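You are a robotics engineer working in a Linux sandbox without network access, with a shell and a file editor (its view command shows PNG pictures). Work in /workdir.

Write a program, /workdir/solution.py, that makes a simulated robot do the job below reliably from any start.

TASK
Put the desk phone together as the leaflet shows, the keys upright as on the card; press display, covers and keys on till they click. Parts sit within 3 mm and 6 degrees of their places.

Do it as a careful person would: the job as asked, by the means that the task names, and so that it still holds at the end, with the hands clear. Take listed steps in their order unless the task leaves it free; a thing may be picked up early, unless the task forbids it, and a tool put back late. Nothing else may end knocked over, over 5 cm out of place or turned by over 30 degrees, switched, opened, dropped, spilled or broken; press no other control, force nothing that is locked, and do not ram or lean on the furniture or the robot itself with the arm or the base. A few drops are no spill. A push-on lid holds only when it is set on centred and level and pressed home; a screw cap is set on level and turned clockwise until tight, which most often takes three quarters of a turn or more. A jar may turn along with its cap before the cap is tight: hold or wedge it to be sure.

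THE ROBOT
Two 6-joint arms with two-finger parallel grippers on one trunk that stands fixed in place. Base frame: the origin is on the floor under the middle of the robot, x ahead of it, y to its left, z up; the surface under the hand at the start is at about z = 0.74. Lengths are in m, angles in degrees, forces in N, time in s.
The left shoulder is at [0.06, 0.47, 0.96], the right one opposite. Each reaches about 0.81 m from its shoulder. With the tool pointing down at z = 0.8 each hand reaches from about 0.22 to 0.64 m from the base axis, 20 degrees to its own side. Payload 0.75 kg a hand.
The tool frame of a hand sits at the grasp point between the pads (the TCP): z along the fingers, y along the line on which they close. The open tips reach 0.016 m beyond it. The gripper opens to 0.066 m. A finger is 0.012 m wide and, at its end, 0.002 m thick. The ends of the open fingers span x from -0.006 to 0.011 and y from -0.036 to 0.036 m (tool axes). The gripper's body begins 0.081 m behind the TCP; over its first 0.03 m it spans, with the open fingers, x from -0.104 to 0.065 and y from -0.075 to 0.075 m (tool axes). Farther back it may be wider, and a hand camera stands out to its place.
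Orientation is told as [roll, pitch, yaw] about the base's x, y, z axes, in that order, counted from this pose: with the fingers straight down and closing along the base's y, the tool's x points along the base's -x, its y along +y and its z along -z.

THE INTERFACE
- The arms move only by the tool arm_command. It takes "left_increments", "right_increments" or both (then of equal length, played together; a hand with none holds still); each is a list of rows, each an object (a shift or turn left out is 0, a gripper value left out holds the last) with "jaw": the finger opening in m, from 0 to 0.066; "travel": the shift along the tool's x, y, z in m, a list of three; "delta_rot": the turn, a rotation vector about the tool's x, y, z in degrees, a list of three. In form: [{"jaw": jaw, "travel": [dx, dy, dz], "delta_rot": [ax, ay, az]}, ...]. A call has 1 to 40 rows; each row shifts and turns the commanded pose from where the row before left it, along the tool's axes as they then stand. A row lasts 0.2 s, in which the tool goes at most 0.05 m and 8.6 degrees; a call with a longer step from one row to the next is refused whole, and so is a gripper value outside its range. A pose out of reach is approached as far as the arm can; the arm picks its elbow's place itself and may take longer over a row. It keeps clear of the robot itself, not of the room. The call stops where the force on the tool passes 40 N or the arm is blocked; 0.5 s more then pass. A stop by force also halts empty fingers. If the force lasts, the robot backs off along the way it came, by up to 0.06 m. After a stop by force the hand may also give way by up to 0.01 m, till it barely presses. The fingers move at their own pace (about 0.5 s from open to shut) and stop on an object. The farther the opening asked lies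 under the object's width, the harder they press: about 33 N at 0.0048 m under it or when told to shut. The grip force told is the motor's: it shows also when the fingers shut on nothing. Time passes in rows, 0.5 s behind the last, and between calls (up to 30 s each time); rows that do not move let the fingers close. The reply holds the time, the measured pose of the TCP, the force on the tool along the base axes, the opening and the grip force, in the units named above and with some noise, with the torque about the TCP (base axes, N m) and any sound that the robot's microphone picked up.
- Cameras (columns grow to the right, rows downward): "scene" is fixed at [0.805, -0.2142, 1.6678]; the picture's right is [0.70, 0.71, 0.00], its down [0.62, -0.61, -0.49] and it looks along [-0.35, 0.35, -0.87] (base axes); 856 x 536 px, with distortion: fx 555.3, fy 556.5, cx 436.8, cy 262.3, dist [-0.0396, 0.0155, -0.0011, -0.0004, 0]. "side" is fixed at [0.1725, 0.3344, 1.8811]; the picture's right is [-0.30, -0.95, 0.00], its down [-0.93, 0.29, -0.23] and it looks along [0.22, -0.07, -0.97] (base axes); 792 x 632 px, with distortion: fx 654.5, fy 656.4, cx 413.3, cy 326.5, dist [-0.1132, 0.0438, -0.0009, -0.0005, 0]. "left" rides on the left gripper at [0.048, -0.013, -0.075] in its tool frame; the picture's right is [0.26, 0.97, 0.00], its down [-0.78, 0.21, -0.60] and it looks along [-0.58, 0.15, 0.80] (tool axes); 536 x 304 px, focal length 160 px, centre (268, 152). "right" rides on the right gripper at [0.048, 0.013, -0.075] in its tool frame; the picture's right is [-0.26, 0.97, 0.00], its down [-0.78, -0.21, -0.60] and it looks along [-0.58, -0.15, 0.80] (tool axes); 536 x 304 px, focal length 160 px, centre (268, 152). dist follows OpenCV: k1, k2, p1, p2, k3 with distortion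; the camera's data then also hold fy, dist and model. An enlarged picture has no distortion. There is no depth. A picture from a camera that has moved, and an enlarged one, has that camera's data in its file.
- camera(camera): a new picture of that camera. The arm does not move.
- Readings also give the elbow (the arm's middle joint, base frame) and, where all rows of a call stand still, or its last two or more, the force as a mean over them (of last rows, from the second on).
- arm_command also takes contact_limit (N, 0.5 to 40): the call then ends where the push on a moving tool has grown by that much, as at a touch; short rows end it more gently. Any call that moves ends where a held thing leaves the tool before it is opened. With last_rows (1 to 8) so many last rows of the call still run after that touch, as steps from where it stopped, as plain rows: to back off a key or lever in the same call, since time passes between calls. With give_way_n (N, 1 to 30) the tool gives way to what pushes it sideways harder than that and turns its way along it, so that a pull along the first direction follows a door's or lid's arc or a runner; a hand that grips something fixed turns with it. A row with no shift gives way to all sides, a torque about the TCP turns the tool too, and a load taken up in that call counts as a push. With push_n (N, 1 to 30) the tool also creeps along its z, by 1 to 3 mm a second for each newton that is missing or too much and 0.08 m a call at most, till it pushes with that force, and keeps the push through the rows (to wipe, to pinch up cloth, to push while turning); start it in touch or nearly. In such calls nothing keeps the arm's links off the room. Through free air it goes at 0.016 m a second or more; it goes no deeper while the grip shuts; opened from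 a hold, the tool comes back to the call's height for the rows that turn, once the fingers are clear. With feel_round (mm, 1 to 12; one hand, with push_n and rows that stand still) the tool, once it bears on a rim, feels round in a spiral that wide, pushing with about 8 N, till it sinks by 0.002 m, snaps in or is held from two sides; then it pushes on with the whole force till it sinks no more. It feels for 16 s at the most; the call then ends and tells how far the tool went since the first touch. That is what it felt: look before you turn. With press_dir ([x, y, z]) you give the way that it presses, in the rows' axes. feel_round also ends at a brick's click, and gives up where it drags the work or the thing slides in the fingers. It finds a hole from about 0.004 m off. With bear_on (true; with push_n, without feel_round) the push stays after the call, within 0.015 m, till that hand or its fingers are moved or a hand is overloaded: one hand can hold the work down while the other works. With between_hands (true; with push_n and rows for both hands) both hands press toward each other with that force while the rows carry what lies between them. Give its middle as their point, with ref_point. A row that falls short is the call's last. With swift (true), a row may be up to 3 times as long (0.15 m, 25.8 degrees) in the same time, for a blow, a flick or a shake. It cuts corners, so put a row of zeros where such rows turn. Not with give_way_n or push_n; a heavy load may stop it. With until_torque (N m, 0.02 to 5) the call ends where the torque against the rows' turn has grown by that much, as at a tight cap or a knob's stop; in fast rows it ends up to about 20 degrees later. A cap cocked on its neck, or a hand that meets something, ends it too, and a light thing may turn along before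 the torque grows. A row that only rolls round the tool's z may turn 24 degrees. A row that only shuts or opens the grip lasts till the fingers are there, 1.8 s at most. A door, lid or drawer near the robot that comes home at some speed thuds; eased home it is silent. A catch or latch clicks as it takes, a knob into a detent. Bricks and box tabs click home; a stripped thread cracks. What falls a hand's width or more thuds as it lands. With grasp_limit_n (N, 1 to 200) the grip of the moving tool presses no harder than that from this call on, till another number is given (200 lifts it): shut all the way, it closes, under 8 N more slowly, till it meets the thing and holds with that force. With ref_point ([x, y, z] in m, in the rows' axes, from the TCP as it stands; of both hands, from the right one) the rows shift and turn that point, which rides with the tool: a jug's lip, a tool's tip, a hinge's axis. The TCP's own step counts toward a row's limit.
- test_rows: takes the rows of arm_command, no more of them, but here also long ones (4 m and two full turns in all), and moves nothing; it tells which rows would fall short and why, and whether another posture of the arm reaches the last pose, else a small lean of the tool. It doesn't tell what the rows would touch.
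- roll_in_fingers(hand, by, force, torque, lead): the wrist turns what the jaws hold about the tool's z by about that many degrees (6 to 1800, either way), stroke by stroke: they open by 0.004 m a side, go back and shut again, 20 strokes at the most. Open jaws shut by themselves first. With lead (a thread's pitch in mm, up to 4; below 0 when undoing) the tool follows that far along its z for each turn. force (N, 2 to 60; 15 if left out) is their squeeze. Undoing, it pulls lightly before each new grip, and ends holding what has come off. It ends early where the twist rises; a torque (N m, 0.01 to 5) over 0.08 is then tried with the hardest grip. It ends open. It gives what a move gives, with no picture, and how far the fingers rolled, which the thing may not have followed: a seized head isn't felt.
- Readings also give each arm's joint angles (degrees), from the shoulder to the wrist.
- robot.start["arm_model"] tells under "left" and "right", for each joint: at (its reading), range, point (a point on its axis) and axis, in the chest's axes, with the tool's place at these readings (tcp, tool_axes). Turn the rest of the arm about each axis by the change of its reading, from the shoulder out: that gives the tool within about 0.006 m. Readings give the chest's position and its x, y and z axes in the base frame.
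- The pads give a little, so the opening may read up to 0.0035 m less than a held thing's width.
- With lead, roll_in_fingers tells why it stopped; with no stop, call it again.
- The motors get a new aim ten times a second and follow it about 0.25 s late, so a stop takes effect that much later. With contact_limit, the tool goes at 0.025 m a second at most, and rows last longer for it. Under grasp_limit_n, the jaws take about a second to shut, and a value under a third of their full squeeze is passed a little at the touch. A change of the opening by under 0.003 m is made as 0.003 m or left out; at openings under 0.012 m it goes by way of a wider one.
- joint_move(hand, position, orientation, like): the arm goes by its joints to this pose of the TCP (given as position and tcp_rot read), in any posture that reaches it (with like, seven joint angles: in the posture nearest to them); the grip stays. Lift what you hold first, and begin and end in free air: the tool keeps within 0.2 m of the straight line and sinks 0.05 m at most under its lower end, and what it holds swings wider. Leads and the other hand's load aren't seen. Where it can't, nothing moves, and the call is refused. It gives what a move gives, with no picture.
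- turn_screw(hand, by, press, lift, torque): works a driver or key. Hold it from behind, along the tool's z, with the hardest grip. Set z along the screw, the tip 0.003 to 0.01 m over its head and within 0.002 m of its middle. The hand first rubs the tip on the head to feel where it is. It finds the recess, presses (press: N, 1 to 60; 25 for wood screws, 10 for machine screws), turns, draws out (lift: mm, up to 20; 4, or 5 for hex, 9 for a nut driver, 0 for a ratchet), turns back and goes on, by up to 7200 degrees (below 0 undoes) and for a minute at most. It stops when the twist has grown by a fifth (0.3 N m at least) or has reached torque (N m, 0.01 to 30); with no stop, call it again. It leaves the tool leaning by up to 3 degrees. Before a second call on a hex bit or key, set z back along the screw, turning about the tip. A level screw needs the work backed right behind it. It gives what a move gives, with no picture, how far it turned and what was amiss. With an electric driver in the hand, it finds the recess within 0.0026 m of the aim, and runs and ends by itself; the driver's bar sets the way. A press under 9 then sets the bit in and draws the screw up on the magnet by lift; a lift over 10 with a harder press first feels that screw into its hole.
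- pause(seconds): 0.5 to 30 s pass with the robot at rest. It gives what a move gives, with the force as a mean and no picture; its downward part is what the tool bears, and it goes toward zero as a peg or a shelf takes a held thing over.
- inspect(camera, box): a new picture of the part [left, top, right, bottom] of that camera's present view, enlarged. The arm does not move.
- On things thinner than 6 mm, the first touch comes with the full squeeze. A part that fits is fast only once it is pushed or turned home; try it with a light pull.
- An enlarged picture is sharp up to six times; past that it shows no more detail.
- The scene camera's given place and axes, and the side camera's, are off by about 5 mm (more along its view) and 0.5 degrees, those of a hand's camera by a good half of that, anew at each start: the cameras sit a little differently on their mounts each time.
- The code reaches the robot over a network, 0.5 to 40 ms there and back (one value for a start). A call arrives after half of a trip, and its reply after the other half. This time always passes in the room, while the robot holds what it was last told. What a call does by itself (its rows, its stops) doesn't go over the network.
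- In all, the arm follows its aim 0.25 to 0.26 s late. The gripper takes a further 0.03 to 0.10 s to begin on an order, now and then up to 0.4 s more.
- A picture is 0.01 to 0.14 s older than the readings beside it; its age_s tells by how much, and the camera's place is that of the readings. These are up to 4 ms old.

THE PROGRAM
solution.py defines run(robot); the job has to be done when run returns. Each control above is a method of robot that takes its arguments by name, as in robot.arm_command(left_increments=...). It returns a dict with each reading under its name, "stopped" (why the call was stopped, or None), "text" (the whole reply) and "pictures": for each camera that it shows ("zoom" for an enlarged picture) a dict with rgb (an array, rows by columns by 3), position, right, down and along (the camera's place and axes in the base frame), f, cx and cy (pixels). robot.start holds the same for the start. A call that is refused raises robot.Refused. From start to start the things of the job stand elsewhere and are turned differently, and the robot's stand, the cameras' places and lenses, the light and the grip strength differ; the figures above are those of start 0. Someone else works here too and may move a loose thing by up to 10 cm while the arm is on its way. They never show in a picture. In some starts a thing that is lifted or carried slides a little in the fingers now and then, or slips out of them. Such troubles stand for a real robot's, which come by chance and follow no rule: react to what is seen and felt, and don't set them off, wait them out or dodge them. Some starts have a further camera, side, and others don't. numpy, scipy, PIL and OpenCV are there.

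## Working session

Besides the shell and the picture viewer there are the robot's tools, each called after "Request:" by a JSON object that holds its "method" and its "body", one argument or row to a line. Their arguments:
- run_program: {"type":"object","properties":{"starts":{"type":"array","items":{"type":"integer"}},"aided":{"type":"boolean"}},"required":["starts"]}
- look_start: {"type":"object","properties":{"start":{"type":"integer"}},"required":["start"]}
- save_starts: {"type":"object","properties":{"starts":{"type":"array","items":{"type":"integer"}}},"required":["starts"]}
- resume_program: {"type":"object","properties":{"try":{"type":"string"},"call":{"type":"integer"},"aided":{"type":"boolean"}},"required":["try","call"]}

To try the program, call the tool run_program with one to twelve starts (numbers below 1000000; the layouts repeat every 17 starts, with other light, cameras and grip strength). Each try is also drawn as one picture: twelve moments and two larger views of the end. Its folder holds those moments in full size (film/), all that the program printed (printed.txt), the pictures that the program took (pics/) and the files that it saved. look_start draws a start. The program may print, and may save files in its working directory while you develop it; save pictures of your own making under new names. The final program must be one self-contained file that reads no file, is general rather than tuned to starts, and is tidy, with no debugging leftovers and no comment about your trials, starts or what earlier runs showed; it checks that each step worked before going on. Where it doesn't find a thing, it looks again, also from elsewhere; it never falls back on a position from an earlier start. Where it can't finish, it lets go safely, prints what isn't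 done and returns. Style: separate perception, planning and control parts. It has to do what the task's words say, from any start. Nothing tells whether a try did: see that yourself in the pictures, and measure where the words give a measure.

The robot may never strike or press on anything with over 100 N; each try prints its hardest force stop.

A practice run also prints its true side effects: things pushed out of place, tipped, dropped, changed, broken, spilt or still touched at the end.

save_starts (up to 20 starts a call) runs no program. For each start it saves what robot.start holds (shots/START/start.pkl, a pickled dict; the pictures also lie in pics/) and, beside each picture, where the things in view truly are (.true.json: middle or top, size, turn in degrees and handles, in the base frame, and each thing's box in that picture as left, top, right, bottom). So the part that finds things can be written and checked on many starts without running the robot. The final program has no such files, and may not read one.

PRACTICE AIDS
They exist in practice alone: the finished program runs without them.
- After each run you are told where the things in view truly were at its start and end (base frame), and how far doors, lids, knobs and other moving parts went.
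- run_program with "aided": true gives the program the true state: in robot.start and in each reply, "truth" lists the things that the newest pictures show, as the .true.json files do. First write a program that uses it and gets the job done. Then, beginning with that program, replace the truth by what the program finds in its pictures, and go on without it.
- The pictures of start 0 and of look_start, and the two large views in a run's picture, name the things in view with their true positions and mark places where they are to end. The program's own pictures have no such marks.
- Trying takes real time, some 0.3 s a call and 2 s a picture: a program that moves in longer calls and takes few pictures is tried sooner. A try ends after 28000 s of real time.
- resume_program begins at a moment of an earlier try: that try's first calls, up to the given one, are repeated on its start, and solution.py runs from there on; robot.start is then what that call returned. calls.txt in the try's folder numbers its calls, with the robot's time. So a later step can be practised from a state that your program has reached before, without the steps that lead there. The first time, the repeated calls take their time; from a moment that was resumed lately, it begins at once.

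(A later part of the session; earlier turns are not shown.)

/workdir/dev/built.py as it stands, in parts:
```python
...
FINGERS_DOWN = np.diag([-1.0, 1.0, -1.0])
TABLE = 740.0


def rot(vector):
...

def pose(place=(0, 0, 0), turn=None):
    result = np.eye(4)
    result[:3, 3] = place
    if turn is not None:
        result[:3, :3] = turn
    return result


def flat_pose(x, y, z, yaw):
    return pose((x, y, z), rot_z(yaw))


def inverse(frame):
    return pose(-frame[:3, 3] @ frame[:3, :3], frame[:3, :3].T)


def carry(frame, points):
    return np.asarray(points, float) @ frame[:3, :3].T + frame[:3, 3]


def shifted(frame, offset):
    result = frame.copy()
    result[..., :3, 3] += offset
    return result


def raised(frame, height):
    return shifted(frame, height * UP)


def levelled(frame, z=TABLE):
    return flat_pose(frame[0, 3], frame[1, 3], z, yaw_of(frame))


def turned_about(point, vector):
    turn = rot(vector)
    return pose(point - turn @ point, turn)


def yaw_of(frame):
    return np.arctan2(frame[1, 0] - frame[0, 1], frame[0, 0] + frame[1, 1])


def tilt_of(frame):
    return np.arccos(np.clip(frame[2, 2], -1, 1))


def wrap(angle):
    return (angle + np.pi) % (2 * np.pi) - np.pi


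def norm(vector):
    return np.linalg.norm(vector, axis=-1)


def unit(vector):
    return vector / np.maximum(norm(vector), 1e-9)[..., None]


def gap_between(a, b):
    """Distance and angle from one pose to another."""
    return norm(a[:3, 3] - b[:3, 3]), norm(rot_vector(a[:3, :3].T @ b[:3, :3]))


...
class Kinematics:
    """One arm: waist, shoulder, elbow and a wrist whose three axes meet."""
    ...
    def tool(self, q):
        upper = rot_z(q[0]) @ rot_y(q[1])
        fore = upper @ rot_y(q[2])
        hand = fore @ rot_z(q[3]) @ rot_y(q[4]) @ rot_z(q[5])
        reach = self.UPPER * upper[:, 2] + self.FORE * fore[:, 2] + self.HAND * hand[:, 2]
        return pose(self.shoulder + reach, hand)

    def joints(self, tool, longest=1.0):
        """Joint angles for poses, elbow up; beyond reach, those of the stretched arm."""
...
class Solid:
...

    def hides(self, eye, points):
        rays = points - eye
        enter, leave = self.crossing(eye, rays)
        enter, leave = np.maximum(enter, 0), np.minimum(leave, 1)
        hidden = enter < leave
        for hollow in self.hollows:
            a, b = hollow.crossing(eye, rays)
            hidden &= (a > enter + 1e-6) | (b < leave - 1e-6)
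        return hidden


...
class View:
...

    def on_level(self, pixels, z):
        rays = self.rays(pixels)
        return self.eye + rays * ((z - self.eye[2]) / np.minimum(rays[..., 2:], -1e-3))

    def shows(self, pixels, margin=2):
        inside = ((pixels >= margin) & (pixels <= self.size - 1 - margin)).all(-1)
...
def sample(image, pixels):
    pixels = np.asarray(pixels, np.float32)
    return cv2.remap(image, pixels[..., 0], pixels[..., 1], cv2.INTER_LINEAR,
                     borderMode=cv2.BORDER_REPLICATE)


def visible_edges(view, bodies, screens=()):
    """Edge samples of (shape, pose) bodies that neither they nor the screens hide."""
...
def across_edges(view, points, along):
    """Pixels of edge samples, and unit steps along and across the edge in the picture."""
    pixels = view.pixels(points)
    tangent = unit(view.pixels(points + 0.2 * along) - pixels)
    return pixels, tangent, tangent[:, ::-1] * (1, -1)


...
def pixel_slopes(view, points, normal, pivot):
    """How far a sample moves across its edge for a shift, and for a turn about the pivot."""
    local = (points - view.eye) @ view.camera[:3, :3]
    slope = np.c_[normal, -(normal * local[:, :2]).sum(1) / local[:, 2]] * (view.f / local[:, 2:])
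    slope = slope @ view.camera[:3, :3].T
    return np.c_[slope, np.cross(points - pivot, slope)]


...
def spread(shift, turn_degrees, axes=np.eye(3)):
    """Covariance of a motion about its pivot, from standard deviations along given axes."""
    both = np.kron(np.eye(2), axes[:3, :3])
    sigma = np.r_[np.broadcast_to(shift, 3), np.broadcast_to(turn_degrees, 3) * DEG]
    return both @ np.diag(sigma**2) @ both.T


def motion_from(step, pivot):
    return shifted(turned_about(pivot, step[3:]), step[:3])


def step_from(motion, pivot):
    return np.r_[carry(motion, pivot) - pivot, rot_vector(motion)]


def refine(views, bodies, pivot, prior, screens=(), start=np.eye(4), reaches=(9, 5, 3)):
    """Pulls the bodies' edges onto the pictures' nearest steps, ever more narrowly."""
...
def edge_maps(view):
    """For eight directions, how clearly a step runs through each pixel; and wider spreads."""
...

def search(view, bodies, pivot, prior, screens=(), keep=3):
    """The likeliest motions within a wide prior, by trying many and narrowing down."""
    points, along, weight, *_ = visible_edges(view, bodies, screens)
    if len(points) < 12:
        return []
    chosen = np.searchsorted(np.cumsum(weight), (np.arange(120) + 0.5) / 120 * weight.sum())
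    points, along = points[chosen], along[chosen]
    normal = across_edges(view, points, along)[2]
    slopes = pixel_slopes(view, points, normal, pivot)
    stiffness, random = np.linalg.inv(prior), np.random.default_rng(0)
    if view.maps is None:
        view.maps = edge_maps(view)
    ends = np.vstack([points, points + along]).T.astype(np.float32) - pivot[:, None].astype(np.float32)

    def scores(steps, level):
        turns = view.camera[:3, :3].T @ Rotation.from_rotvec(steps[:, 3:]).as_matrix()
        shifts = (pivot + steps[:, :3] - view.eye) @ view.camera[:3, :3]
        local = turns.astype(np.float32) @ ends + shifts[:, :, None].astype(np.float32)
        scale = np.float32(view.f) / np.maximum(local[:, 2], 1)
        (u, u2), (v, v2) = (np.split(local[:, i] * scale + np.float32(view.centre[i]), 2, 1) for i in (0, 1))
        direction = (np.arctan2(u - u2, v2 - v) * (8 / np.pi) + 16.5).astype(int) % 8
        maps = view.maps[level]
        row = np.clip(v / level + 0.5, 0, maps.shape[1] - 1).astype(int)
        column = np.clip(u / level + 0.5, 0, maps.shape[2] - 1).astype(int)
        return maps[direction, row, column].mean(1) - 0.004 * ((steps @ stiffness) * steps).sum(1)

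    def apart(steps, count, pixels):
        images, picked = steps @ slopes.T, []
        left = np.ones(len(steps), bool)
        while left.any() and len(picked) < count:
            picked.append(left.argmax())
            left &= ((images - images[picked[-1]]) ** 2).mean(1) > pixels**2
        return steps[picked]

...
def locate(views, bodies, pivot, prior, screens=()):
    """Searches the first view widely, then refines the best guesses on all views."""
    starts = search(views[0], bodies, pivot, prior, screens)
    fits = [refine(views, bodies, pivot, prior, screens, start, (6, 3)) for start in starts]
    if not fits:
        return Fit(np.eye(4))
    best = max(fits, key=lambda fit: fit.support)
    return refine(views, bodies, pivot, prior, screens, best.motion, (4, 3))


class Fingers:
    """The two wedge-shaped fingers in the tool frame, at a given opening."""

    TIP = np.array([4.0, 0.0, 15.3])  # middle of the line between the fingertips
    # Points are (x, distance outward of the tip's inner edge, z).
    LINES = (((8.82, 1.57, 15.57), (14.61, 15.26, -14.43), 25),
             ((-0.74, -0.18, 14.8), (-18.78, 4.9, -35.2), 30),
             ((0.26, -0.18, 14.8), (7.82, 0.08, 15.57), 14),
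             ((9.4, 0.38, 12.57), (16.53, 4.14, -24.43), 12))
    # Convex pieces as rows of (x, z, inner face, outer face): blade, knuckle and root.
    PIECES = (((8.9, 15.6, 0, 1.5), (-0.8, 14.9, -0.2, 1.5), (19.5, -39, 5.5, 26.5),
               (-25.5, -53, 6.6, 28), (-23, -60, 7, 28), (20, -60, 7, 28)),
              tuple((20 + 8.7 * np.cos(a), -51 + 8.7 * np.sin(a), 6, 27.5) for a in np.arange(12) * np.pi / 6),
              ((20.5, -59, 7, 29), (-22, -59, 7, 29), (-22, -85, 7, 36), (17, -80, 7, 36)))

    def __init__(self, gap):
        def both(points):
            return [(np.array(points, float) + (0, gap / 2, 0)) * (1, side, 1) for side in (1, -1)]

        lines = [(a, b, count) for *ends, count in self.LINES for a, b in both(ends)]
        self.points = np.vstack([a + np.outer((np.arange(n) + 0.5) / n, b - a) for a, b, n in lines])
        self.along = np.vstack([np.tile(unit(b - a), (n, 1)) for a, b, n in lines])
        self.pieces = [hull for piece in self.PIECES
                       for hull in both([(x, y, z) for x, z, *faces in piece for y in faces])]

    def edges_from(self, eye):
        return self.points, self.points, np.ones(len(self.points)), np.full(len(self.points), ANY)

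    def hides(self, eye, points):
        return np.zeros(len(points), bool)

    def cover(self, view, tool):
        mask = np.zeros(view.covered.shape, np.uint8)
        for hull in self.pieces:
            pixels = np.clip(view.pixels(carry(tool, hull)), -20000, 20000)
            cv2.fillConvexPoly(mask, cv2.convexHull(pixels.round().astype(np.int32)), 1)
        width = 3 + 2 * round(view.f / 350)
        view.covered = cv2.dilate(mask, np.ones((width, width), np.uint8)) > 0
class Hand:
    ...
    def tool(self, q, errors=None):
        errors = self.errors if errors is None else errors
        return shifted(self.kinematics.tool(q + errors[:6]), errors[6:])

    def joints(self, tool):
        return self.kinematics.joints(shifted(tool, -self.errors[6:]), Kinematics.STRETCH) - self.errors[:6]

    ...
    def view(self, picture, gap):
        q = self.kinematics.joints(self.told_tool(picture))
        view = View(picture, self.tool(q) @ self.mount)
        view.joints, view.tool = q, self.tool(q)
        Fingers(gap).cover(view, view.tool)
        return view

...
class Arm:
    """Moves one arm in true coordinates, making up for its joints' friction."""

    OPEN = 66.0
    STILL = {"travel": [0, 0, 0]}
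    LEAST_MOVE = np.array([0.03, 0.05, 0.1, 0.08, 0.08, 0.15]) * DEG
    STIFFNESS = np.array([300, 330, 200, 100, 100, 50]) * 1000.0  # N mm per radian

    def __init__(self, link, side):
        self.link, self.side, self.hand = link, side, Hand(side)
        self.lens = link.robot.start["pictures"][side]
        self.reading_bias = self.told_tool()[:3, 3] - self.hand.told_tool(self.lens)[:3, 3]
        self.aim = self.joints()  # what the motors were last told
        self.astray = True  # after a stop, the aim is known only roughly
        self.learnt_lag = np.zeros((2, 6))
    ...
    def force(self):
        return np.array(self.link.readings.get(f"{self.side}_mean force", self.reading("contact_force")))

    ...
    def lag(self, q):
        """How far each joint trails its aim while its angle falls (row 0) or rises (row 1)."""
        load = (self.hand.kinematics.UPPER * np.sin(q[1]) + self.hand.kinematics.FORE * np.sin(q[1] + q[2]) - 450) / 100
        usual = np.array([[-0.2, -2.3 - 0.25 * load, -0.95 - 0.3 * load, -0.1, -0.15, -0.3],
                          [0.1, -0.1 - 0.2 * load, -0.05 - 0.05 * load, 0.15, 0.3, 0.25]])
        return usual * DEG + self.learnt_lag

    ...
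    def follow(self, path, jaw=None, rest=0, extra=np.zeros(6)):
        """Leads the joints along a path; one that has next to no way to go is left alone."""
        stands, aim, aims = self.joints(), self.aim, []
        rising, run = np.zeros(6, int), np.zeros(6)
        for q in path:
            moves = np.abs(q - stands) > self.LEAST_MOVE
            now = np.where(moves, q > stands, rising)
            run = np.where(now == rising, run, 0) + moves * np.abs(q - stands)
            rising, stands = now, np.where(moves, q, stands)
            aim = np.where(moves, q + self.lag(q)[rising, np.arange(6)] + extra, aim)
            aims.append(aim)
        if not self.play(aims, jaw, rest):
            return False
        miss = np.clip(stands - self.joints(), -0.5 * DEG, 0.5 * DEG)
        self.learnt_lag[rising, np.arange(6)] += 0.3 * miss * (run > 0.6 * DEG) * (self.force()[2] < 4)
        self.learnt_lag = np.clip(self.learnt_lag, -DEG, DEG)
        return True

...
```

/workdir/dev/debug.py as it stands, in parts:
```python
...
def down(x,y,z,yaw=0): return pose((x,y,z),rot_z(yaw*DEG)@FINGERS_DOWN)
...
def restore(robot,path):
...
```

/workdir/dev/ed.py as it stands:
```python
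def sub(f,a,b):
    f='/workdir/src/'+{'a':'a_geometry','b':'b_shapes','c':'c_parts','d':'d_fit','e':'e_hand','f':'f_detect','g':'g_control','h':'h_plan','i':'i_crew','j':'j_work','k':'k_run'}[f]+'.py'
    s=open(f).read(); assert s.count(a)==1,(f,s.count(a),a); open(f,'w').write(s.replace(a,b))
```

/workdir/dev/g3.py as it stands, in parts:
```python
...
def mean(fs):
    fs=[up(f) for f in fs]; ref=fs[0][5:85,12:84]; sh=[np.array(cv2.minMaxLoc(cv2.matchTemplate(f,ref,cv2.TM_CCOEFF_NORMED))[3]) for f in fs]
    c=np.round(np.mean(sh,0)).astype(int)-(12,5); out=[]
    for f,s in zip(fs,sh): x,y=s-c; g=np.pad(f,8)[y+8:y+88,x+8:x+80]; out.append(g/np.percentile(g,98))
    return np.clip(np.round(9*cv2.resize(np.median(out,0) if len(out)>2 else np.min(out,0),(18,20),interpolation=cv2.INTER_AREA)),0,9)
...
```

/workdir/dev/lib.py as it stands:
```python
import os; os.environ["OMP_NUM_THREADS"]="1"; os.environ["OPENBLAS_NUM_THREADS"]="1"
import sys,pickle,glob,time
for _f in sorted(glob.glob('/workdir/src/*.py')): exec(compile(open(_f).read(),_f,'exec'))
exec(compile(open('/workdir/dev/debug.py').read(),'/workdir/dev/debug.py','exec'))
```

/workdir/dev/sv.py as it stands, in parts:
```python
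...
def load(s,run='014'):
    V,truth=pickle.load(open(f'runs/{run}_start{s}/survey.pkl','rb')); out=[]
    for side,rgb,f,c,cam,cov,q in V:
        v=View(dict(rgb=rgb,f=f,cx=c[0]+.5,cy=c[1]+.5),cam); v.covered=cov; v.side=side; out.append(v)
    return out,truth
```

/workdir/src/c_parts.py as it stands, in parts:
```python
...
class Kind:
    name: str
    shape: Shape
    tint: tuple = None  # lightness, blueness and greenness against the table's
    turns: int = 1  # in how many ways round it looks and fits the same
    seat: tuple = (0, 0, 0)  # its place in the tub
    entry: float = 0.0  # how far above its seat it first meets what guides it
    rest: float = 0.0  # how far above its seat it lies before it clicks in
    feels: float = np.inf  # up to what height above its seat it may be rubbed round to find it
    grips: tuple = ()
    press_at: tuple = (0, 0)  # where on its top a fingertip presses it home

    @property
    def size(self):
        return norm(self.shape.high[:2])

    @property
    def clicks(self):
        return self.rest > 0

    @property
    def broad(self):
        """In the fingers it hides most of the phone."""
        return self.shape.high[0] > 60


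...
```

```bash
cd /workdir; cat > dev/lag6.py <<'E'
from lib import *
np.set_printoptions(precision=2)
R=pickle.load(open('dev/lagrows.pkl','rb'))
job=restore(None,'runs/020_start24/ck/key_5.ck'); a=job.crew.arms['right']; print(a.learnt_lag/DEG)
for r in R:
    if r['run']=='runs/020_start24' and 606<r['n']<618: print(r['n'],r['lag']/DEG,r['runlen']/DEG,'\n',(a.lag(r['q'])/DEG)[:,1:3].ravel())
Q=np.array([r['q'] for r in R]); L=np.array([r['lag'] for r in R])/DEG; RL=np.array([r['runlen'] for r in R])/DEG; MV=np.array([r['moved'] for r in R])/DEG; Z=np.array([r['z'] for r in R])
K=Kinematics((0,0,0)); T=np.array([K.tool(q) for q in Q])
radial=np.c_[np.cos(Q[:,0]),np.sin(Q[:,0])]
up_,fore,hand=np.sin(Q[:,1]),np.sin(Q[:,1]+Q[:,2]),(T[:,:2,2]*radial).sum(1)
ids=np.unique([r['run']+r['side'] for r in R],return_inverse=True)[1]
last=np.array([r['last'] for r in R])/DEG
for j,feats in ((1,[up_,fore,hand]),(2,[up_,fore,hand])):
    for up in (0,1):
        sg=2*up-1; ok=(sg*RL[:,j]>(3 if j==1 else 1.5))&(sg*MV[:,j]>.7)&(Z>783)
        X=np.c_[(*feats,np.abs(last[:,j]).clip(0,1.5),np.eye(ids.max()+1)[ids])][ok]; y=L[ok,j]; w=np.ones(len(y))
        for _ in range(10):
            c=np.linalg.lstsq(X*w[:,None],y*w,rcond=None)[0]; e=y-X@c; w=1/np.sqrt(1+(e/.3)**2)
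        cnt=np.bincount(ids[ok],minlength=ids.max()+1)>15
        print(j,up,c[:4],'offset %.2f±%.2f'%(c[4:][cnt].mean(),c[4:][cnt].std()),'res',1.48*np.median(np.abs(e)),np.std(e))
E
python3 dev/lag6.py
```

```text
[[ 0.28  0.08  0.11 -0.26  0.1   0.51]
 [-0.19  0.   -0.19 -0.26  0.22  0.03]]
607 [ 0.22 -1.07 -0.03  0.27 -0.04  0.23] [ 83.57 -58.51  54.23   8.94  12.34 173.58] 
 [-1.75 -0.27  0.28 -0.15]
608 [ 0.39 -0.62 -0.38  0.96  0.5  -0.85] [ 13.35  47.38   7.01 -89.93 -55.64   3.68] 
 [-1.81 -0.35  0.23 -0.16]
610 [-0.07 -0.55 -0.62  0.92  0.37 -0.85] [  0.55   6.2   -0.68 -11.63   1.32  13.39] 
 [-1.81 -0.35  0.23 -0.16]
612 [-0.19 -0.7  -0.45  1.02  0.02 -1.08] [-0.29  1.99 -0.17 -6.28 -0.77  4.52] 
 [-1.82 -0.35  0.23 -0.16]
613 [-0.17 -0.75 -0.49  0.61  0.39 -0.63] [-0.05  0.    0.   -2.18  0.68  2.25] 
 [-1.82 -0.35  0.23 -0.16]
614 [-0.32 -0.83 -0.35  1.32 -0.19 -1.16] [-0.21  0.    0.   -0.26 -0.4   0.42] 
 [-1.82 -0.35  0.23 -0.16]
615 [-0.43 -0.89 -0.4   1.65 -0.23 -1.8 ] [-0.16  0.    0.    0.76 -0.07 -0.7 ] 
 [-1.82 -0.35  0.23 -0.16]
616 [-0.22 -0.88 -0.39  1.25 -0.08 -1.28] [0. 0. 0. 0. 0. 0.] 
 [-1.82 -0.35  0.23 -0.16]
617 [-0.02 -2.54 -0.21  0.91  0.03 -0.58] [ 0.   -5.56  0.6   7.3  -1.   -8.03] 
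 [-1.82 -0.35  0.23 -0.16]
1 0 [-1.51 -1.13 -0.4   0.  ] offset -0.53±0.17 res 0.224747298601951 0.27553005321233465
1 1 [-0.4  -0.49 -0.15  0.01] offset 0.48±0.13 res 0.2512293807751444 0.3295440945041826
2 0 [-0.12  0.38  0.02 -0.1 ] offset -0.96±0.24 res 0.43633151193689823 0.5875218551248206
2 1 [-0.14 -0.12  0.14  0.07] offset 0.20±0.16 res 0.2829312871498621 0.3540866128509213
```

```bash
cd /workdir; cat > dev/lag7.py <<'E'
from lib import *
np.set_printoptions(precision=2)
R=pickle.load(open('dev/lagrows.pkl','rb'))
job=restore(None,'runs/020_start24/ck/key_5.ck'); a=job.crew.arms['right']; a.learnt_lag*=0
for r in R:
    if r['run']=='runs/020_start24' and r['side']=='right' and r['n']<700 and r['rows']>4:
        up=(r['runlen']>0).astype(int); print(r['n'],r['rows'],(r['lag']-a.lag(r['q'])[up,np.arange(6)])/DEG,(r['q']/DEG).round(),(r['runlen']/DEG).round())
E
python3 dev/lag7.py | tail -50; grep -E "joint_move" runs/020_start24/calls.txt | head -30 | tr '\n' ' '
```

```text
66 7 [ 0.21 -0.26 -0.01 -0.08 -0.1   0.39] [19. 33. 65. -8. 67.  7.] [-12. -11.  17. -14.   1. -11.]
68 5 [ 0.2  -0.27  1.02  0.06 -0.63  0.39] [17. 39. 57. -0. 87.  4.] [-1.  8. -9.  8. 20. -3.]
70 6 [-0.03 -0.08  0.24  0.05  0.11 -0.06] [23. 18. 88.  1. 78.  9.] [  6. -23.  32.   1.  -9.   6.]
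72 5 [ 0.26  0.39 -0.26 -0.08  0.05  0.08] [ 28.   6. 105.   5.  80.  13.] [  5. -11.  16.   4.   3.   4.]
74 10 [ 0.1   0.56 -0.99  0.01  0.95  0.3 ] [11. 55. 56.  2. 71. -1.] [-18.  50. -51.  -3.  -8. -15.]
76 6 [ 0.25 -0.06 -0.47  0.06  0.48  0.32] [16. 35. 93.  2. 54. -2.] [  6. -23.  39.   0. -17.  -0.]
78 6 [ 0.33 -0.01 -0.12  0.25  0.2   0.35] [ 29.  21. 115.   2.  46.  -2.] [ 13. -13.  22.   0.  -9.  -1.]
80 7 [-0.22 -0.24  0.02  0.06  0.47 -0.58] [23. 40. 70.  2. 72. -1.] [ -7.  21. -46.   0.  27.   1.]
82 7 [ 0.28 -0.19  0.8  -0.32 -0.32  0.48] [20. 63. 42.  3. 53. -2.] [ -3.  23. -27.   1. -21.  -0.]
84 6 [ 0.14 -0.01 -0.71  0.01  0.11 -0.05] [30. 62. 43.  2. 78. -1.] [11. -4.  1. -1. 26.  0.]
86 5 [-0.07 -0.53  0.86  0.03 -0.56  0.34] [40. 46. 71.  2. 64. -1.] [  9. -16.  30.   0. -15.   0.]
88 6 [ 0.22  0.2   0.01 -0.03  0.07  0.41] [29. 61. 45.  2. 65. -1.] [-10.  17. -29.   1.   2.  -0.]
90 6 [ 0.04 -0.19  0.02 -0.09 -0.1   0.4 ] [45. 56. 50.  2. 75. -1.] [16. -7.  7. -0. 10.  0.]
92 5 [ 0.08 -0.07 -0.56  0.09  0.27  0.36] [55. 41. 74.  2. 67. -1.] [ 10. -15.  23.  -0.  -9.   0.]
94 8 [ 0.19 -0.16  0.93  0.08 -0.12  0.47] [38. 62. 42.  2. 66. -2.] [-18.  23. -32.   1.  -1.   0.]
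96 7 [ 0.12  0.22 -1.1   0.07  0.48 -0.06] [53. 55. 53.  2. 74. -1.] [15. -9. 10. -1.  9.  0.]
100 10 [ 0.22  0.22  0.13 -0.17  0.24  0.05] [52. 70. 28. 13. 79. 51.] [-5.  3. -5. 11. -4. 52.]
102 15 [-0.13  0.57 -0.34 -0.14  0.05  0.19] [ 19. -17. 116.   2.  80.  20.] [-33. -89.  90. -11.   1. -31.]
411 30 [-0.02  0.31 -0.61 -0.31  0.23  0.38] [  41.   62.   47.   -2.   61. -158.] [  22.   81.    1.   -4.  -19. -178.]
427 40 [-0.19 -0.21 -0.26 -0.22  0.31  0.21] [ 59.  49.  70.   8.  52. 121.] [ 18. -16.  25.  10. -12. 280.]
428 7 [-0.41 -0.01 -0.29 -0.6   0.34  0.83] [ 61.  51.  73.   9.  46. 147.] [ 2.  6.  3.  1. -6. -1.]
435 17 [ 0.38  0.99 -0.6  -0.24 -0.07  0.83] [ 18. -18. 117.   2.  81.  19.] [ -42.  -66.   47.   -5.   28. -130.]
467 14 [ 0.08  0.38 -1.12 -0.4   0.23  0.47] [12. 52. 65.  2. 62. 91.] [ -7.  71.   1.   0. -18.  72.]
478 30 [-0.26  0.35 -0.56 -0.1   0.28  0.43] [ 61.  53.  68.   2.  58. -28.] [  48.    6.    5.    0.   -6. -120.]
485 16 [ 0.79  0.84 -0.33 -0.25 -0.23  0.95] [ 18. -18. 116.   2.  81.  19.] [-42. -67.  49.   0.  21.  48.]
514 15 [-0.19  0.3  -0.86 -0.07  0.56 -0.27] [ 41.  44.  82.   2.  54. 130.] [ 22.  63.   1.   0. -26. 109.]
525 19 [-0.27  0.03  0.06 -0.19 -0.02  0.36] [60. 53. 69.  2. 58. 61.] [ 19.  13.   1.  -1.  -5. -68.]
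532 16 [ 0.3   0.63 -0.33 -0.25 -0.09  0.72] [ 19. -18. 117.   2.  81.  20.] [-42. -67.  48.   1.  21. -42.]
608 29 [ 0.29 -0.84 -0.41  1.06  0.65 -1.1 ] [ 32.  29. 124. -89.  25. -50.] [ 13.  47.   7. -90. -56.   4.]
618 40 [-0.07  0.08 -0.45 -0.06  0.09  0.38] [ 42.  64.  43.  30.  53. 103.] [ 10.  44. -82. 130.  29. 171.]
619 5 [-0.15 -0.03 -0.68 -0.57 -0.21  1.04] [ 43.  69.  39.  38.  53. 112.] [ 1.  5.  1.  8. -2. -2.]
622 38 [-0.19 -0.44 -0.27 -0.3   0.44  0.23] [ 44.  39. 111. -45.  52. -38.] [  1.  11.  -0. -83.  -7.   8.]
630 20 [-0.04 -0.35 -0.51 -0.01  0.24 -0.01] [17. 20. 89.  2. 73. -2.] [-28. -16. -23.  46.  20.  41.]
632 5 [-0.24 -0.18 -0.51 -0.16  0.53  0.39] [ 30.  10. 102.   2.  70.  -2.] [ 13. -10.  14.   0.  -3.   0.]
634 5 [-0.19 -0.04 -0.57  0.29  0.53  0.43] [ 12.   2. 111.   2.  69.  -3.] [-18.  -8.   9.  -0.  -1.  -1.]
636 6 [-0.08 -0.84 -0.56  0.05  0.97 -0.09] [ 20.  27. 107.   2.  49.  -2.] [  8.  26.  -5.  -0. -20.   1.]
638 11 [ 0.09  0.01 -0.42 -0.01  0.38  0.15] [55. 38. 60. 10. 91. 40.] [ 35.  12. -47.   8.  42.  43.]
640 5 [ 0.07  0.29 -0.86 -0.42  0.58  0.49] [48. 49. 40.  4. 96. 34.] [ -7.  11. -21.  -7.   5.  -6.]
642 6 [ 0.04  0.48 -1.27  0.05  0.48  0.57] [29. 50. 39. 17. 86. 14.] [-20.   1.  -1.  14. -10. -20.]
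644 5 [-0.02 -0.4  -0.64 -0.07 -0.08  0.22] [30. 44. 49.  6. 67. 17.] [  2.  -9.  11. -11. -19.   3.]
646 7 [-0.14  0.03 -1.48  0.01  0.49  0.21] [19. 32. 66. -8. 66.  7.] [-11. -11.  17. -14.   0. -10.]
648 5 [ 0.05 -0.37 -0.06 -0.12  0.35  0.52] [17. 39. 57. -0. 87.  4.] [-2.  9. -9.  8. 20. -3.]
650 6 [ 0.15 -0.37 -0.13  0.19  0.14  0.42] [23. 18. 88.  1. 78.  9.] [  6. -23.  32.   1.  -9.   6.]
652 5 [ 0.6  -0.48  0.32 -0.   -0.12  0.73] [ 28.   7. 104.   5.  81.  13.] [  5. -11.  16.   4.   3.   4.]
680 10 [ 0.11 -0.79 -0.52 -0.05  0.66  0.71] [ 22.  28. 105.   1.  49. -33.] [  3.  46. -12.  -1. -31. -53.]
682 6 [-0.11 -0.35 -0.66 -0.12  0.34  0.35] [31. 20. 89.  2. 73. -2.] [  9.  -9. -17.   2.  24.  31.]
684 6 [ 0.16  0.06 -0.6   0.16  0.5   0.76] [ 19.  -7. 119.   2.  70.  -4.] [-12. -26.  31.  -0.  -4.  -2.]
686 6 [-0.33 -0.28 -0.41  0.06  0.12 -0.3 ] [ 8. 19. 90.  2. 73. -1.] [-12.  27. -29.   0.   3.   2.]
688 6 [ 0.4  -0.77 -0.03 -0.03  0.31  0.56] [ 17.  25. 109.   3.  48.  29.] [ 10.   6.  20.   2. -25.  31.]
690 7 [-0.23  0.39 -0.63 -0.07  0.15  0.38] [ 19. -17. 117.   2.  80.  20.] [  1. -43.   8.  -2.  33.  -9.]
1 1.7 s joint_move 2 4.5 s joint_move 409 527.1 s joint_move 558 747.0 s joint_move 783 1051.3 s joint_move 822 1109.0 s joint_move 855 1148.5 s joint_move 
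```

```bash
cd /workdir; cat > dev/lag8.py <<'E'
from lib import *
np.set_printoptions(precision=2)
R=pickle.load(open('dev/lagrows.pkl','rb'))
def usual(q,new):
    load=(305.9*np.sin(q[1])+300*np.sin(q[1]+q[2])-450)/100
    if new: return np.array([[-0.13, -2.35 - 0.5 * load, -0.9 - 0.1 * load, -0.13, -0.27, -0.16],[0.17, -0.18 - 0.16 * load, 0.05 - 0.05 * load, 0.17, 0.2, 0.2]])
    return np.array([[-0.2, -2.3 - 0.25 * load, -0.95 - 0.3 * load, -0.1, -0.15, -0.3],[0.1, -0.1 - 0.2 * load, -0.05 - 0.05 * load, 0.15, 0.3, 0.25]])
for new in (0,1):
  for gain,clip in ((0,0),(.3,.5),(.3,1),(.5,1),(.7,1),(.9,1)):
    E={}; learnt={}
    for r in R:
        key=r['run']+r['side']; l=learnt.setdefault(key,np.zeros((2,6))); up=(r['runlen']>0).astype(int); sg=2*up-1
        e=r['lag']/DEG-(usual(r['q'],new)+l)[up,np.arange(6)]
        ok=(sg*r['moved']/DEG>.6)&(r['F'][2]<4)&(np.abs(r['runlen'])>.6*DEG)
        l[up,np.arange(6)]+=gain*np.clip(e,-clip,clip)*ok
        if r['rows']<=5 and r['z']<790 and r['grip']<5:
            for j in np.flatnonzero(ok): E.setdefault((j,up[j]),[]).append(e[j])
    print(new,gain,clip,' '.join('%d%s %.2f'%(j,'-+'[u],np.sqrt(np.mean(np.square(v)))) for (j,u),v in sorted(E.items())), 'sh+ p1,p99',np.percentile(E[1,1],(1,99)),len(E[1,1]))
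E
python3 dev/lag8.py
```

```text
0 0 0 0- 0.13 1- 0.74 1+ 0.36 2- 0.88 2+ 0.56 3- 0.42 3+ 0.36 4- 0.36 4+ 0.40 5- 0.38 5+ 0.37 sh+ p1,p99 [-1.48  0.61] 809
0 0.3 0.5 0- 0.08 1- 0.50 1+ 0.23 2- 0.55 2+ 0.48 3- 0.40 3+ 0.35 4- 0.29 4+ 0.34 5- 0.34 5+ 0.37 sh+ p1,p99 [-0.66  0.52] 809
0 0.3 1 0- 0.08 1- 0.46 1+ 0.22 2- 0.55 2+ 0.48 3- 0.39 3+ 0.35 4- 0.29 4+ 0.34 5- 0.34 5+ 0.37 sh+ p1,p99 [-0.65  0.49] 809
0 0.5 1 0- 0.09 1- 0.44 1+ 0.21 2- 0.56 2+ 0.48 3- 0.38 3+ 0.35 4- 0.29 4+ 0.36 5- 0.36 5+ 0.38 sh+ p1,p99 [-0.56  0.45] 809
0 0.7 1 0- 0.11 1- 0.46 1+ 0.20 2- 0.58 2+ 0.48 3- 0.37 3+ 0.35 4- 0.30 4+ 0.37 5- 0.38 5+ 0.40 sh+ p1,p99 [-0.49  0.42] 809
0 0.9 1 0- 0.13 1- 0.48 1+ 0.21 2- 0.60 2+ 0.50 3- 0.38 3+ 0.36 4- 0.31 4+ 0.39 5- 0.41 5+ 0.42 sh+ p1,p99 [-0.53  0.45] 809
1 0 0 0- 0.06 1- 0.62 1+ 0.35 2- 0.75 2+ 0.57 3- 0.42 3+ 0.36 4- 0.35 4+ 0.37 5- 0.35 5+ 0.36 sh+ p1,p99 [-1.42  0.66] 809
1 0.3 0.5 0- 0.08 1- 0.35 1+ 0.23 2- 0.54 2+ 0.48 3- 0.40 3+ 0.35 4- 0.29 4+ 0.34 5- 0.34 5+ 0.37 sh+ p1,p99 [-0.65  0.51] 809
1 0.3 1 0- 0.08 1- 0.34 1+ 0.22 2- 0.54 2+ 0.48 3- 0.39 3+ 0.35 4- 0.29 4+ 0.34 5- 0.34 5+ 0.37 sh+ p1,p99 [-0.63  0.48] 809
1 0.5 1 0- 0.09 1- 0.31 1+ 0.21 2- 0.54 2+ 0.48 3- 0.38 3+ 0.35 4- 0.29 4+ 0.36 5- 0.36 5+ 0.38 sh+ p1,p99 [-0.53  0.46] 809
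1 0.7 1 0- 0.11 1- 0.31 1+ 0.20 2- 0.56 2+ 0.48 3- 0.37 3+ 0.35 4- 0.30 4+ 0.37 5- 0.38 5+ 0.40 sh+ p1,p99 [-0.49  0.45] 809
1 0.9 1 0- 0.13 1- 0.31 1+ 0.21 2- 0.57 2+ 0.50 3- 0.38 3+ 0.36 4- 0.31 4+ 0.39 5- 0.41 5+ 0.42 sh+ p1,p99 [-0.52  0.52] 809
```

```bash
cd /workdir; cp -r src dev/src_bak3; cd dev; python3 - <<'E'
from ed import sub
# control
sub('g','''        usual = np.array([[-0.2, -2.3 - 0.25 * load, -0.95 - 0.3 * load, -0.1, -0.15, -0.3],
                          [0.1, -0.1 - 0.2 * load, -0.05 - 0.05 * load, 0.15, 0.3, 0.25]])''',
'''        usual = np.array([[-0.13, -2.35 - 0.5 * load, -0.9 - 0.1 * load, -0.13, -0.25, -0.18],
                          [0.17, -0.18 - 0.16 * load, 0.03 - 0.05 * load, 0.17, 0.22, 0.2]])''')
sub('g','''        miss = np.clip(stands - self.joints(), -0.5 * DEG, 0.5 * DEG)
        self.learnt_lag[rising, np.arange(6)] += 0.3 * miss * (run > 0.6 * DEG) * (self.force()[2] < 4)
        self.learnt_lag = np.clip(self.learnt_lag, -DEG, DEG)''',
'''        miss = np.clip(stands - self.joints(), -0.9 * DEG, 0.9 * DEG) * (run > 0.6 * DEG) * (self.force()[2] < 4)
        self.learnt_lag[rising, np.arange(6)] += self.LEARNING * miss
        self.learnt_lag = np.clip(self.learnt_lag, -1.5 * DEG, 1.5 * DEG)''')
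sub('g','''    STIFFNESS =''','''    LEARNING = np.array([0.2, 0.6, 0.3, 0.25, 0.3, 0.2])  # share of a miss that is put down to the lag
    STIFFNESS =''')
# geometry
sub('a','''TABLE = 740.0
''','''TABLE = 740.0
QUARTER_TURNS = Rotation.create_group("O").as_matrix().round()
''')
sub('a','''def pose(place=(0, 0, 0), turn=None):
    result = np.eye(4)
    result[:3, 3] = place
    if turn is not None:
        result[:3, :3] = turn
    return result
''','''def pose(place=(0, 0, 0), turn=None):
    result = np.eye(4)
    result[:3, 3] = place
    if turn is not None:
        result[:3, :3] = turn
    return result


def poses(places, turns):
    result = np.tile(np.eye(4), (len(places), 1, 1))
    result[:, :3, 3], result[:, :3, :3] = places, turns
    return result
''')
sub('a','''def levelled(frame, z=TABLE):
    return flat_pose(frame[0, 3], frame[1, 3], z, yaw_of(frame))
''','''def backed_off(tool, height):
    """A tool's pose raised along the plane of its fingers, so that they slide off what is between them."""
    way = UP - tool[2, 1] * tool[:3, 1]
    return shifted(tool, height * way / way[2])


def levelled(frame):
    return flat_pose(frame[0, 3], frame[1, 3], TABLE, yaw_of(frame))
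''')
sub('a','''def tilt_of(frame):
    return np.arccos(np.clip(frame[2, 2], -1, 1))


def wrap(angle):
    return (angle + np.pi) % (2 * np.pi) - np.pi


''','')
sub('b','''    def hides(self, eye, points):
        hidden = np.zeros(len(points), bool)
        for solid in self.solids:''','''    def turned(self, turn):
        """The motion that turns it about its middle."""
        return pose(self.middle - turn @ self.middle, turn)

    def resting(self, frame):
        """The nearest pose in which it lies flat on the table, on whichever face."""
        up = np.eye(3)[np.abs(frame[2, :3]).argmax()] * frame[2, :3]
        up = unit(frame[:3, :3] @ up)
        flat = turned_about(carry(frame, self.middle), unit(np.cross(up, UP)) * np.arccos(min(up[2], 1))) @ frame
        lowest = 0.0 if flat[2, 2] > 0.5 else min(carry(flat, self.corners)[:, 2] - flat[2, 3])
        return raised(flat, TABLE - lowest - flat[2, 3])

    def lies_flat(self, frame):
        distance, angle = gap_between(frame, self.resting(frame))
        return distance < 4.5 and angle < min(6 * DEG, 3.5 / norm(self.high[:2]))

    def hides(self, eye, points):
        hidden = np.zeros(len(points), bool)
        for solid in self.solids:''')
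sub('c','''    @property
    def broad(self):''','''    @property
    def tumbles(self):
        """When it falls, it may come to lie on any face."""
        return self.size < 55

    @property
    def broad(self):''')
sub('d','''    def on_level(self, pixels, z):
        rays = self.rays(pixels)
        return self.eye + rays * ((z - self.eye[2]) / np.minimum(rays[..., 2:], -1e-3))

''','')
sub('d','''def search(view, bodies, pivot, prior, screens=(), keep=3):
    """The likeliest motions within a wide prior, by trying many and narrowing down."""
    points, along, weight, *_ = visible_edges(view, bodies, screens)
    if len(points) < 12:
        return []
    chosen = np.searchsorted(np.cumsum(weight), (np.arange(120) + 0.5) / 120 * weight.sum())
    points, along = points[chosen], along[chosen]
    normal = across_edges(view, points, along)[2]
    slopes = pixel_slopes(view, points, normal, pivot)
    stiffness, random = np.linalg.inv(prior), np.random.default_rng(0)
    if view.maps is None:
        view.maps = edge_maps(view)
    ends = np.vstack([points, points + along]).T.astype(np.float32) - pivot[:, None].astype(np.float32)

    def scores(steps, level):
        turns = view.camera[:3, :3].T @ Rotation.from_rotvec(steps[:, 3:]).as_matrix()
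        shifts = (pivot + steps[:, :3] - view.eye) @ view.camera[:3, :3]
        local = turns.astype(np.float32) @ ends + shifts[:, :, None].astype(np.float32)
        scale = np.float32(view.f) / np.maximum(local[:, 2], 1)
        (u, u2), (v, v2) = (np.split(local[:, i] * scale + np.float32(view.centre[i]), 2, 1) for i in (0, 1))
        direction = (np.arctan2(u - u2, v2 - v) * (8 / np.pi) + 16.5).astype(int) % 8
        maps = view.maps[level]
        row = np.clip(v / level + 0.5, 0, maps.shape[1] - 1).astype(int)
        column = np.clip(u / level + 0.5, 0, maps.shape[2] - 1).astype(int)
        return maps[direction, row, column].mean(1) - 0.004 * ((steps @ stiffness) * steps).sum(1)
''','''def evenly(weight, count):
    return np.searchsorted(np.cumsum(weight), (np.arange(count) + 0.5) / count * weight.sum())


def clearness(view, points, along, frames, level):
    """For each of many poses of some edge samples, how clearly a step runs along each sample."""
    if view.maps is None:
        view.maps = edge_maps(view)
    ends = np.c_[np.vstack([points, points + along]), np.ones(2 * len(points))].T
    local = np.float32(inverse(view.camera)[:3] @ frames) @ np.float32(ends)
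    scale = np.float32(view.f) / np.maximum(local[:, 2], 1)
    (u, u2), (v, v2) = (np.split(local[:, i] * scale + np.float32(view.centre[i]), 2, 1) for i in (0, 1))
    direction = (np.arctan2(u - u2, v2 - v) * (8 / np.pi) + 16.5).astype(int) % 8
    maps = view.maps[level]
    row = np.clip(v / level + 0.5, 0, maps.shape[1] - 1).astype(int)
    column = np.clip(u / level + 0.5, 0, maps.shape[2] - 1).astype(int)
    return maps[direction, row, column]


def search(view, bodies, pivot, prior, screens=(), keep=3):
    """The likeliest motions within a wide prior, by trying many and narrowing down."""
    points, along, weight, *_ = visible_edges(view, bodies, screens)
    if len(points) < 12:
        return []
    points, along = points[evenly(weight, 120)], along[evenly(weight, 120)]
    slopes = pixel_slopes(view, points, across_edges(view, points, along)[2], pivot)
    stiffness, random = np.linalg.inv(prior), np.random.default_rng(0)

    def scores(steps, level):
        frames = poses(pivot + steps[:, :3], Rotation.from_rotvec(steps[:, 3:]).as_matrix())
        return clearness(view, points - pivot, along, frames, level).mean(1) - 0.004 * ((steps @ stiffness) * steps).sum(1)
''')
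sub('d','''    return refine(views, bodies, pivot, prior, screens, best.motion, (4, 3))
''','''    return refine(views, bodies, pivot, prior, screens, best.motion, (4, 3))


def sift(views, shape, frames):
    """The best few of very many poses of a shape's middle, each improved by trying others near it."""
    chosen, random = evenly(shape.weight, 56), np.random.default_rng(0)
    faces = shape.first[chosen], shape.second[chosen]
    points = shape.points[chosen] - 0.3 * shape.soft[chosen, None] * sum(faces) - shape.middle

    def score(view, frames, level):
        eyes = np.einsum("ni,nij->nj", view.eye - frames[:, :3, 3], frames[:, :3, :3])
        shown = np.maximum(*(eyes @ face.T - (face * points).sum(1) for face in faces)) > 10
        return (shown * (clearness(view, points, shape.along[chosen], frames, level) - 0.25)).sum(1)

    def scores(frames, level):
        batches = np.array_split(frames, len(frames) // 2000 + 1)
        return np.concatenate([sum(score(view, batch, level) for view in views) for batch in batches])

    pixel = np.mean([norm(view.eye - frames[0, :3, 3]) / view.f for view in views])
    for level, jitter, keep in ((4, 4, 600), (4, 3, 300), (4, 2, 150), (2, 2, 80), (2, 1.2, 40), (2, 1, 20)):
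        frames = frames[np.argsort(-scores(frames, level))[:keep]]
        steps = random.normal(0, jitter * pixel, (40, 6)) * (np.arange(40) > 0)[:, None]
        near = frames[:, None] @ poses(steps[:, :3], Rotation.from_rotvec(steps[:, 3:] / norm(points).mean()).as_matrix())
        frames = near[np.arange(len(near)), scores(near.reshape(-1, 4, 4), level).reshape(len(near), -1).argmax(1)]
    return frames[np.argsort(-scores(frames, 2))]


class Verdict:
    """A shape laid on each of several views by itself, since the cameras' places are not exact."""

    def __init__(self, views, shape, frame, screens, doubt, fitter=refine):
        pivot = carry(frame, shape.middle)
        prior = spread(doubt, min(3 * doubt, 70 * doubt / norm(shape.high[:2])))
        fits = [fitter([view], [(shape, frame)], pivot, prior, screens) for view in views]
        found = np.array([fit.support * fit.samples for fit in fits]) + 1e-6
        samples = sum(fit.samples for fit in fits)
        self.frames = [fit.motion @ frame for fit in fits]
        self.frame = motion_from(np.average([step_from(fit.motion, pivot) for fit in fits], 0, found), pivot) @ frame
        self.support = found.sum() / (samples + 0.05 * shape.weight.sum())
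        self.evidence = (self.support - 0.4) * samples
''')
E
grep -n "on_level\|wrap(\|tilt_of" /workdir/src/*.py debug.py | head; echo 'def wrap(angle): return (angle + np.pi) % (2 * np.pi) - np.pi' >> debug.py
```

```text
debug.py:49:    return 'TRUE %s yaw %.0f tilt %s z %s'%(p[:2],wrap((a['yaw']-b['yaw'])*DEG)/DEG,a.get('tilt'),np.array(a['foot_top_z'])*1000-740)
debug.py:55:        if t and norm((truthT(t)-T)[:2,3])<25: more+=[t['name'],'d',(T-truthT(t))[:3,3],'yaw %.0f'%(wrap(yaw_of(T)-t['yaw']*DEG)/DEG)]
```

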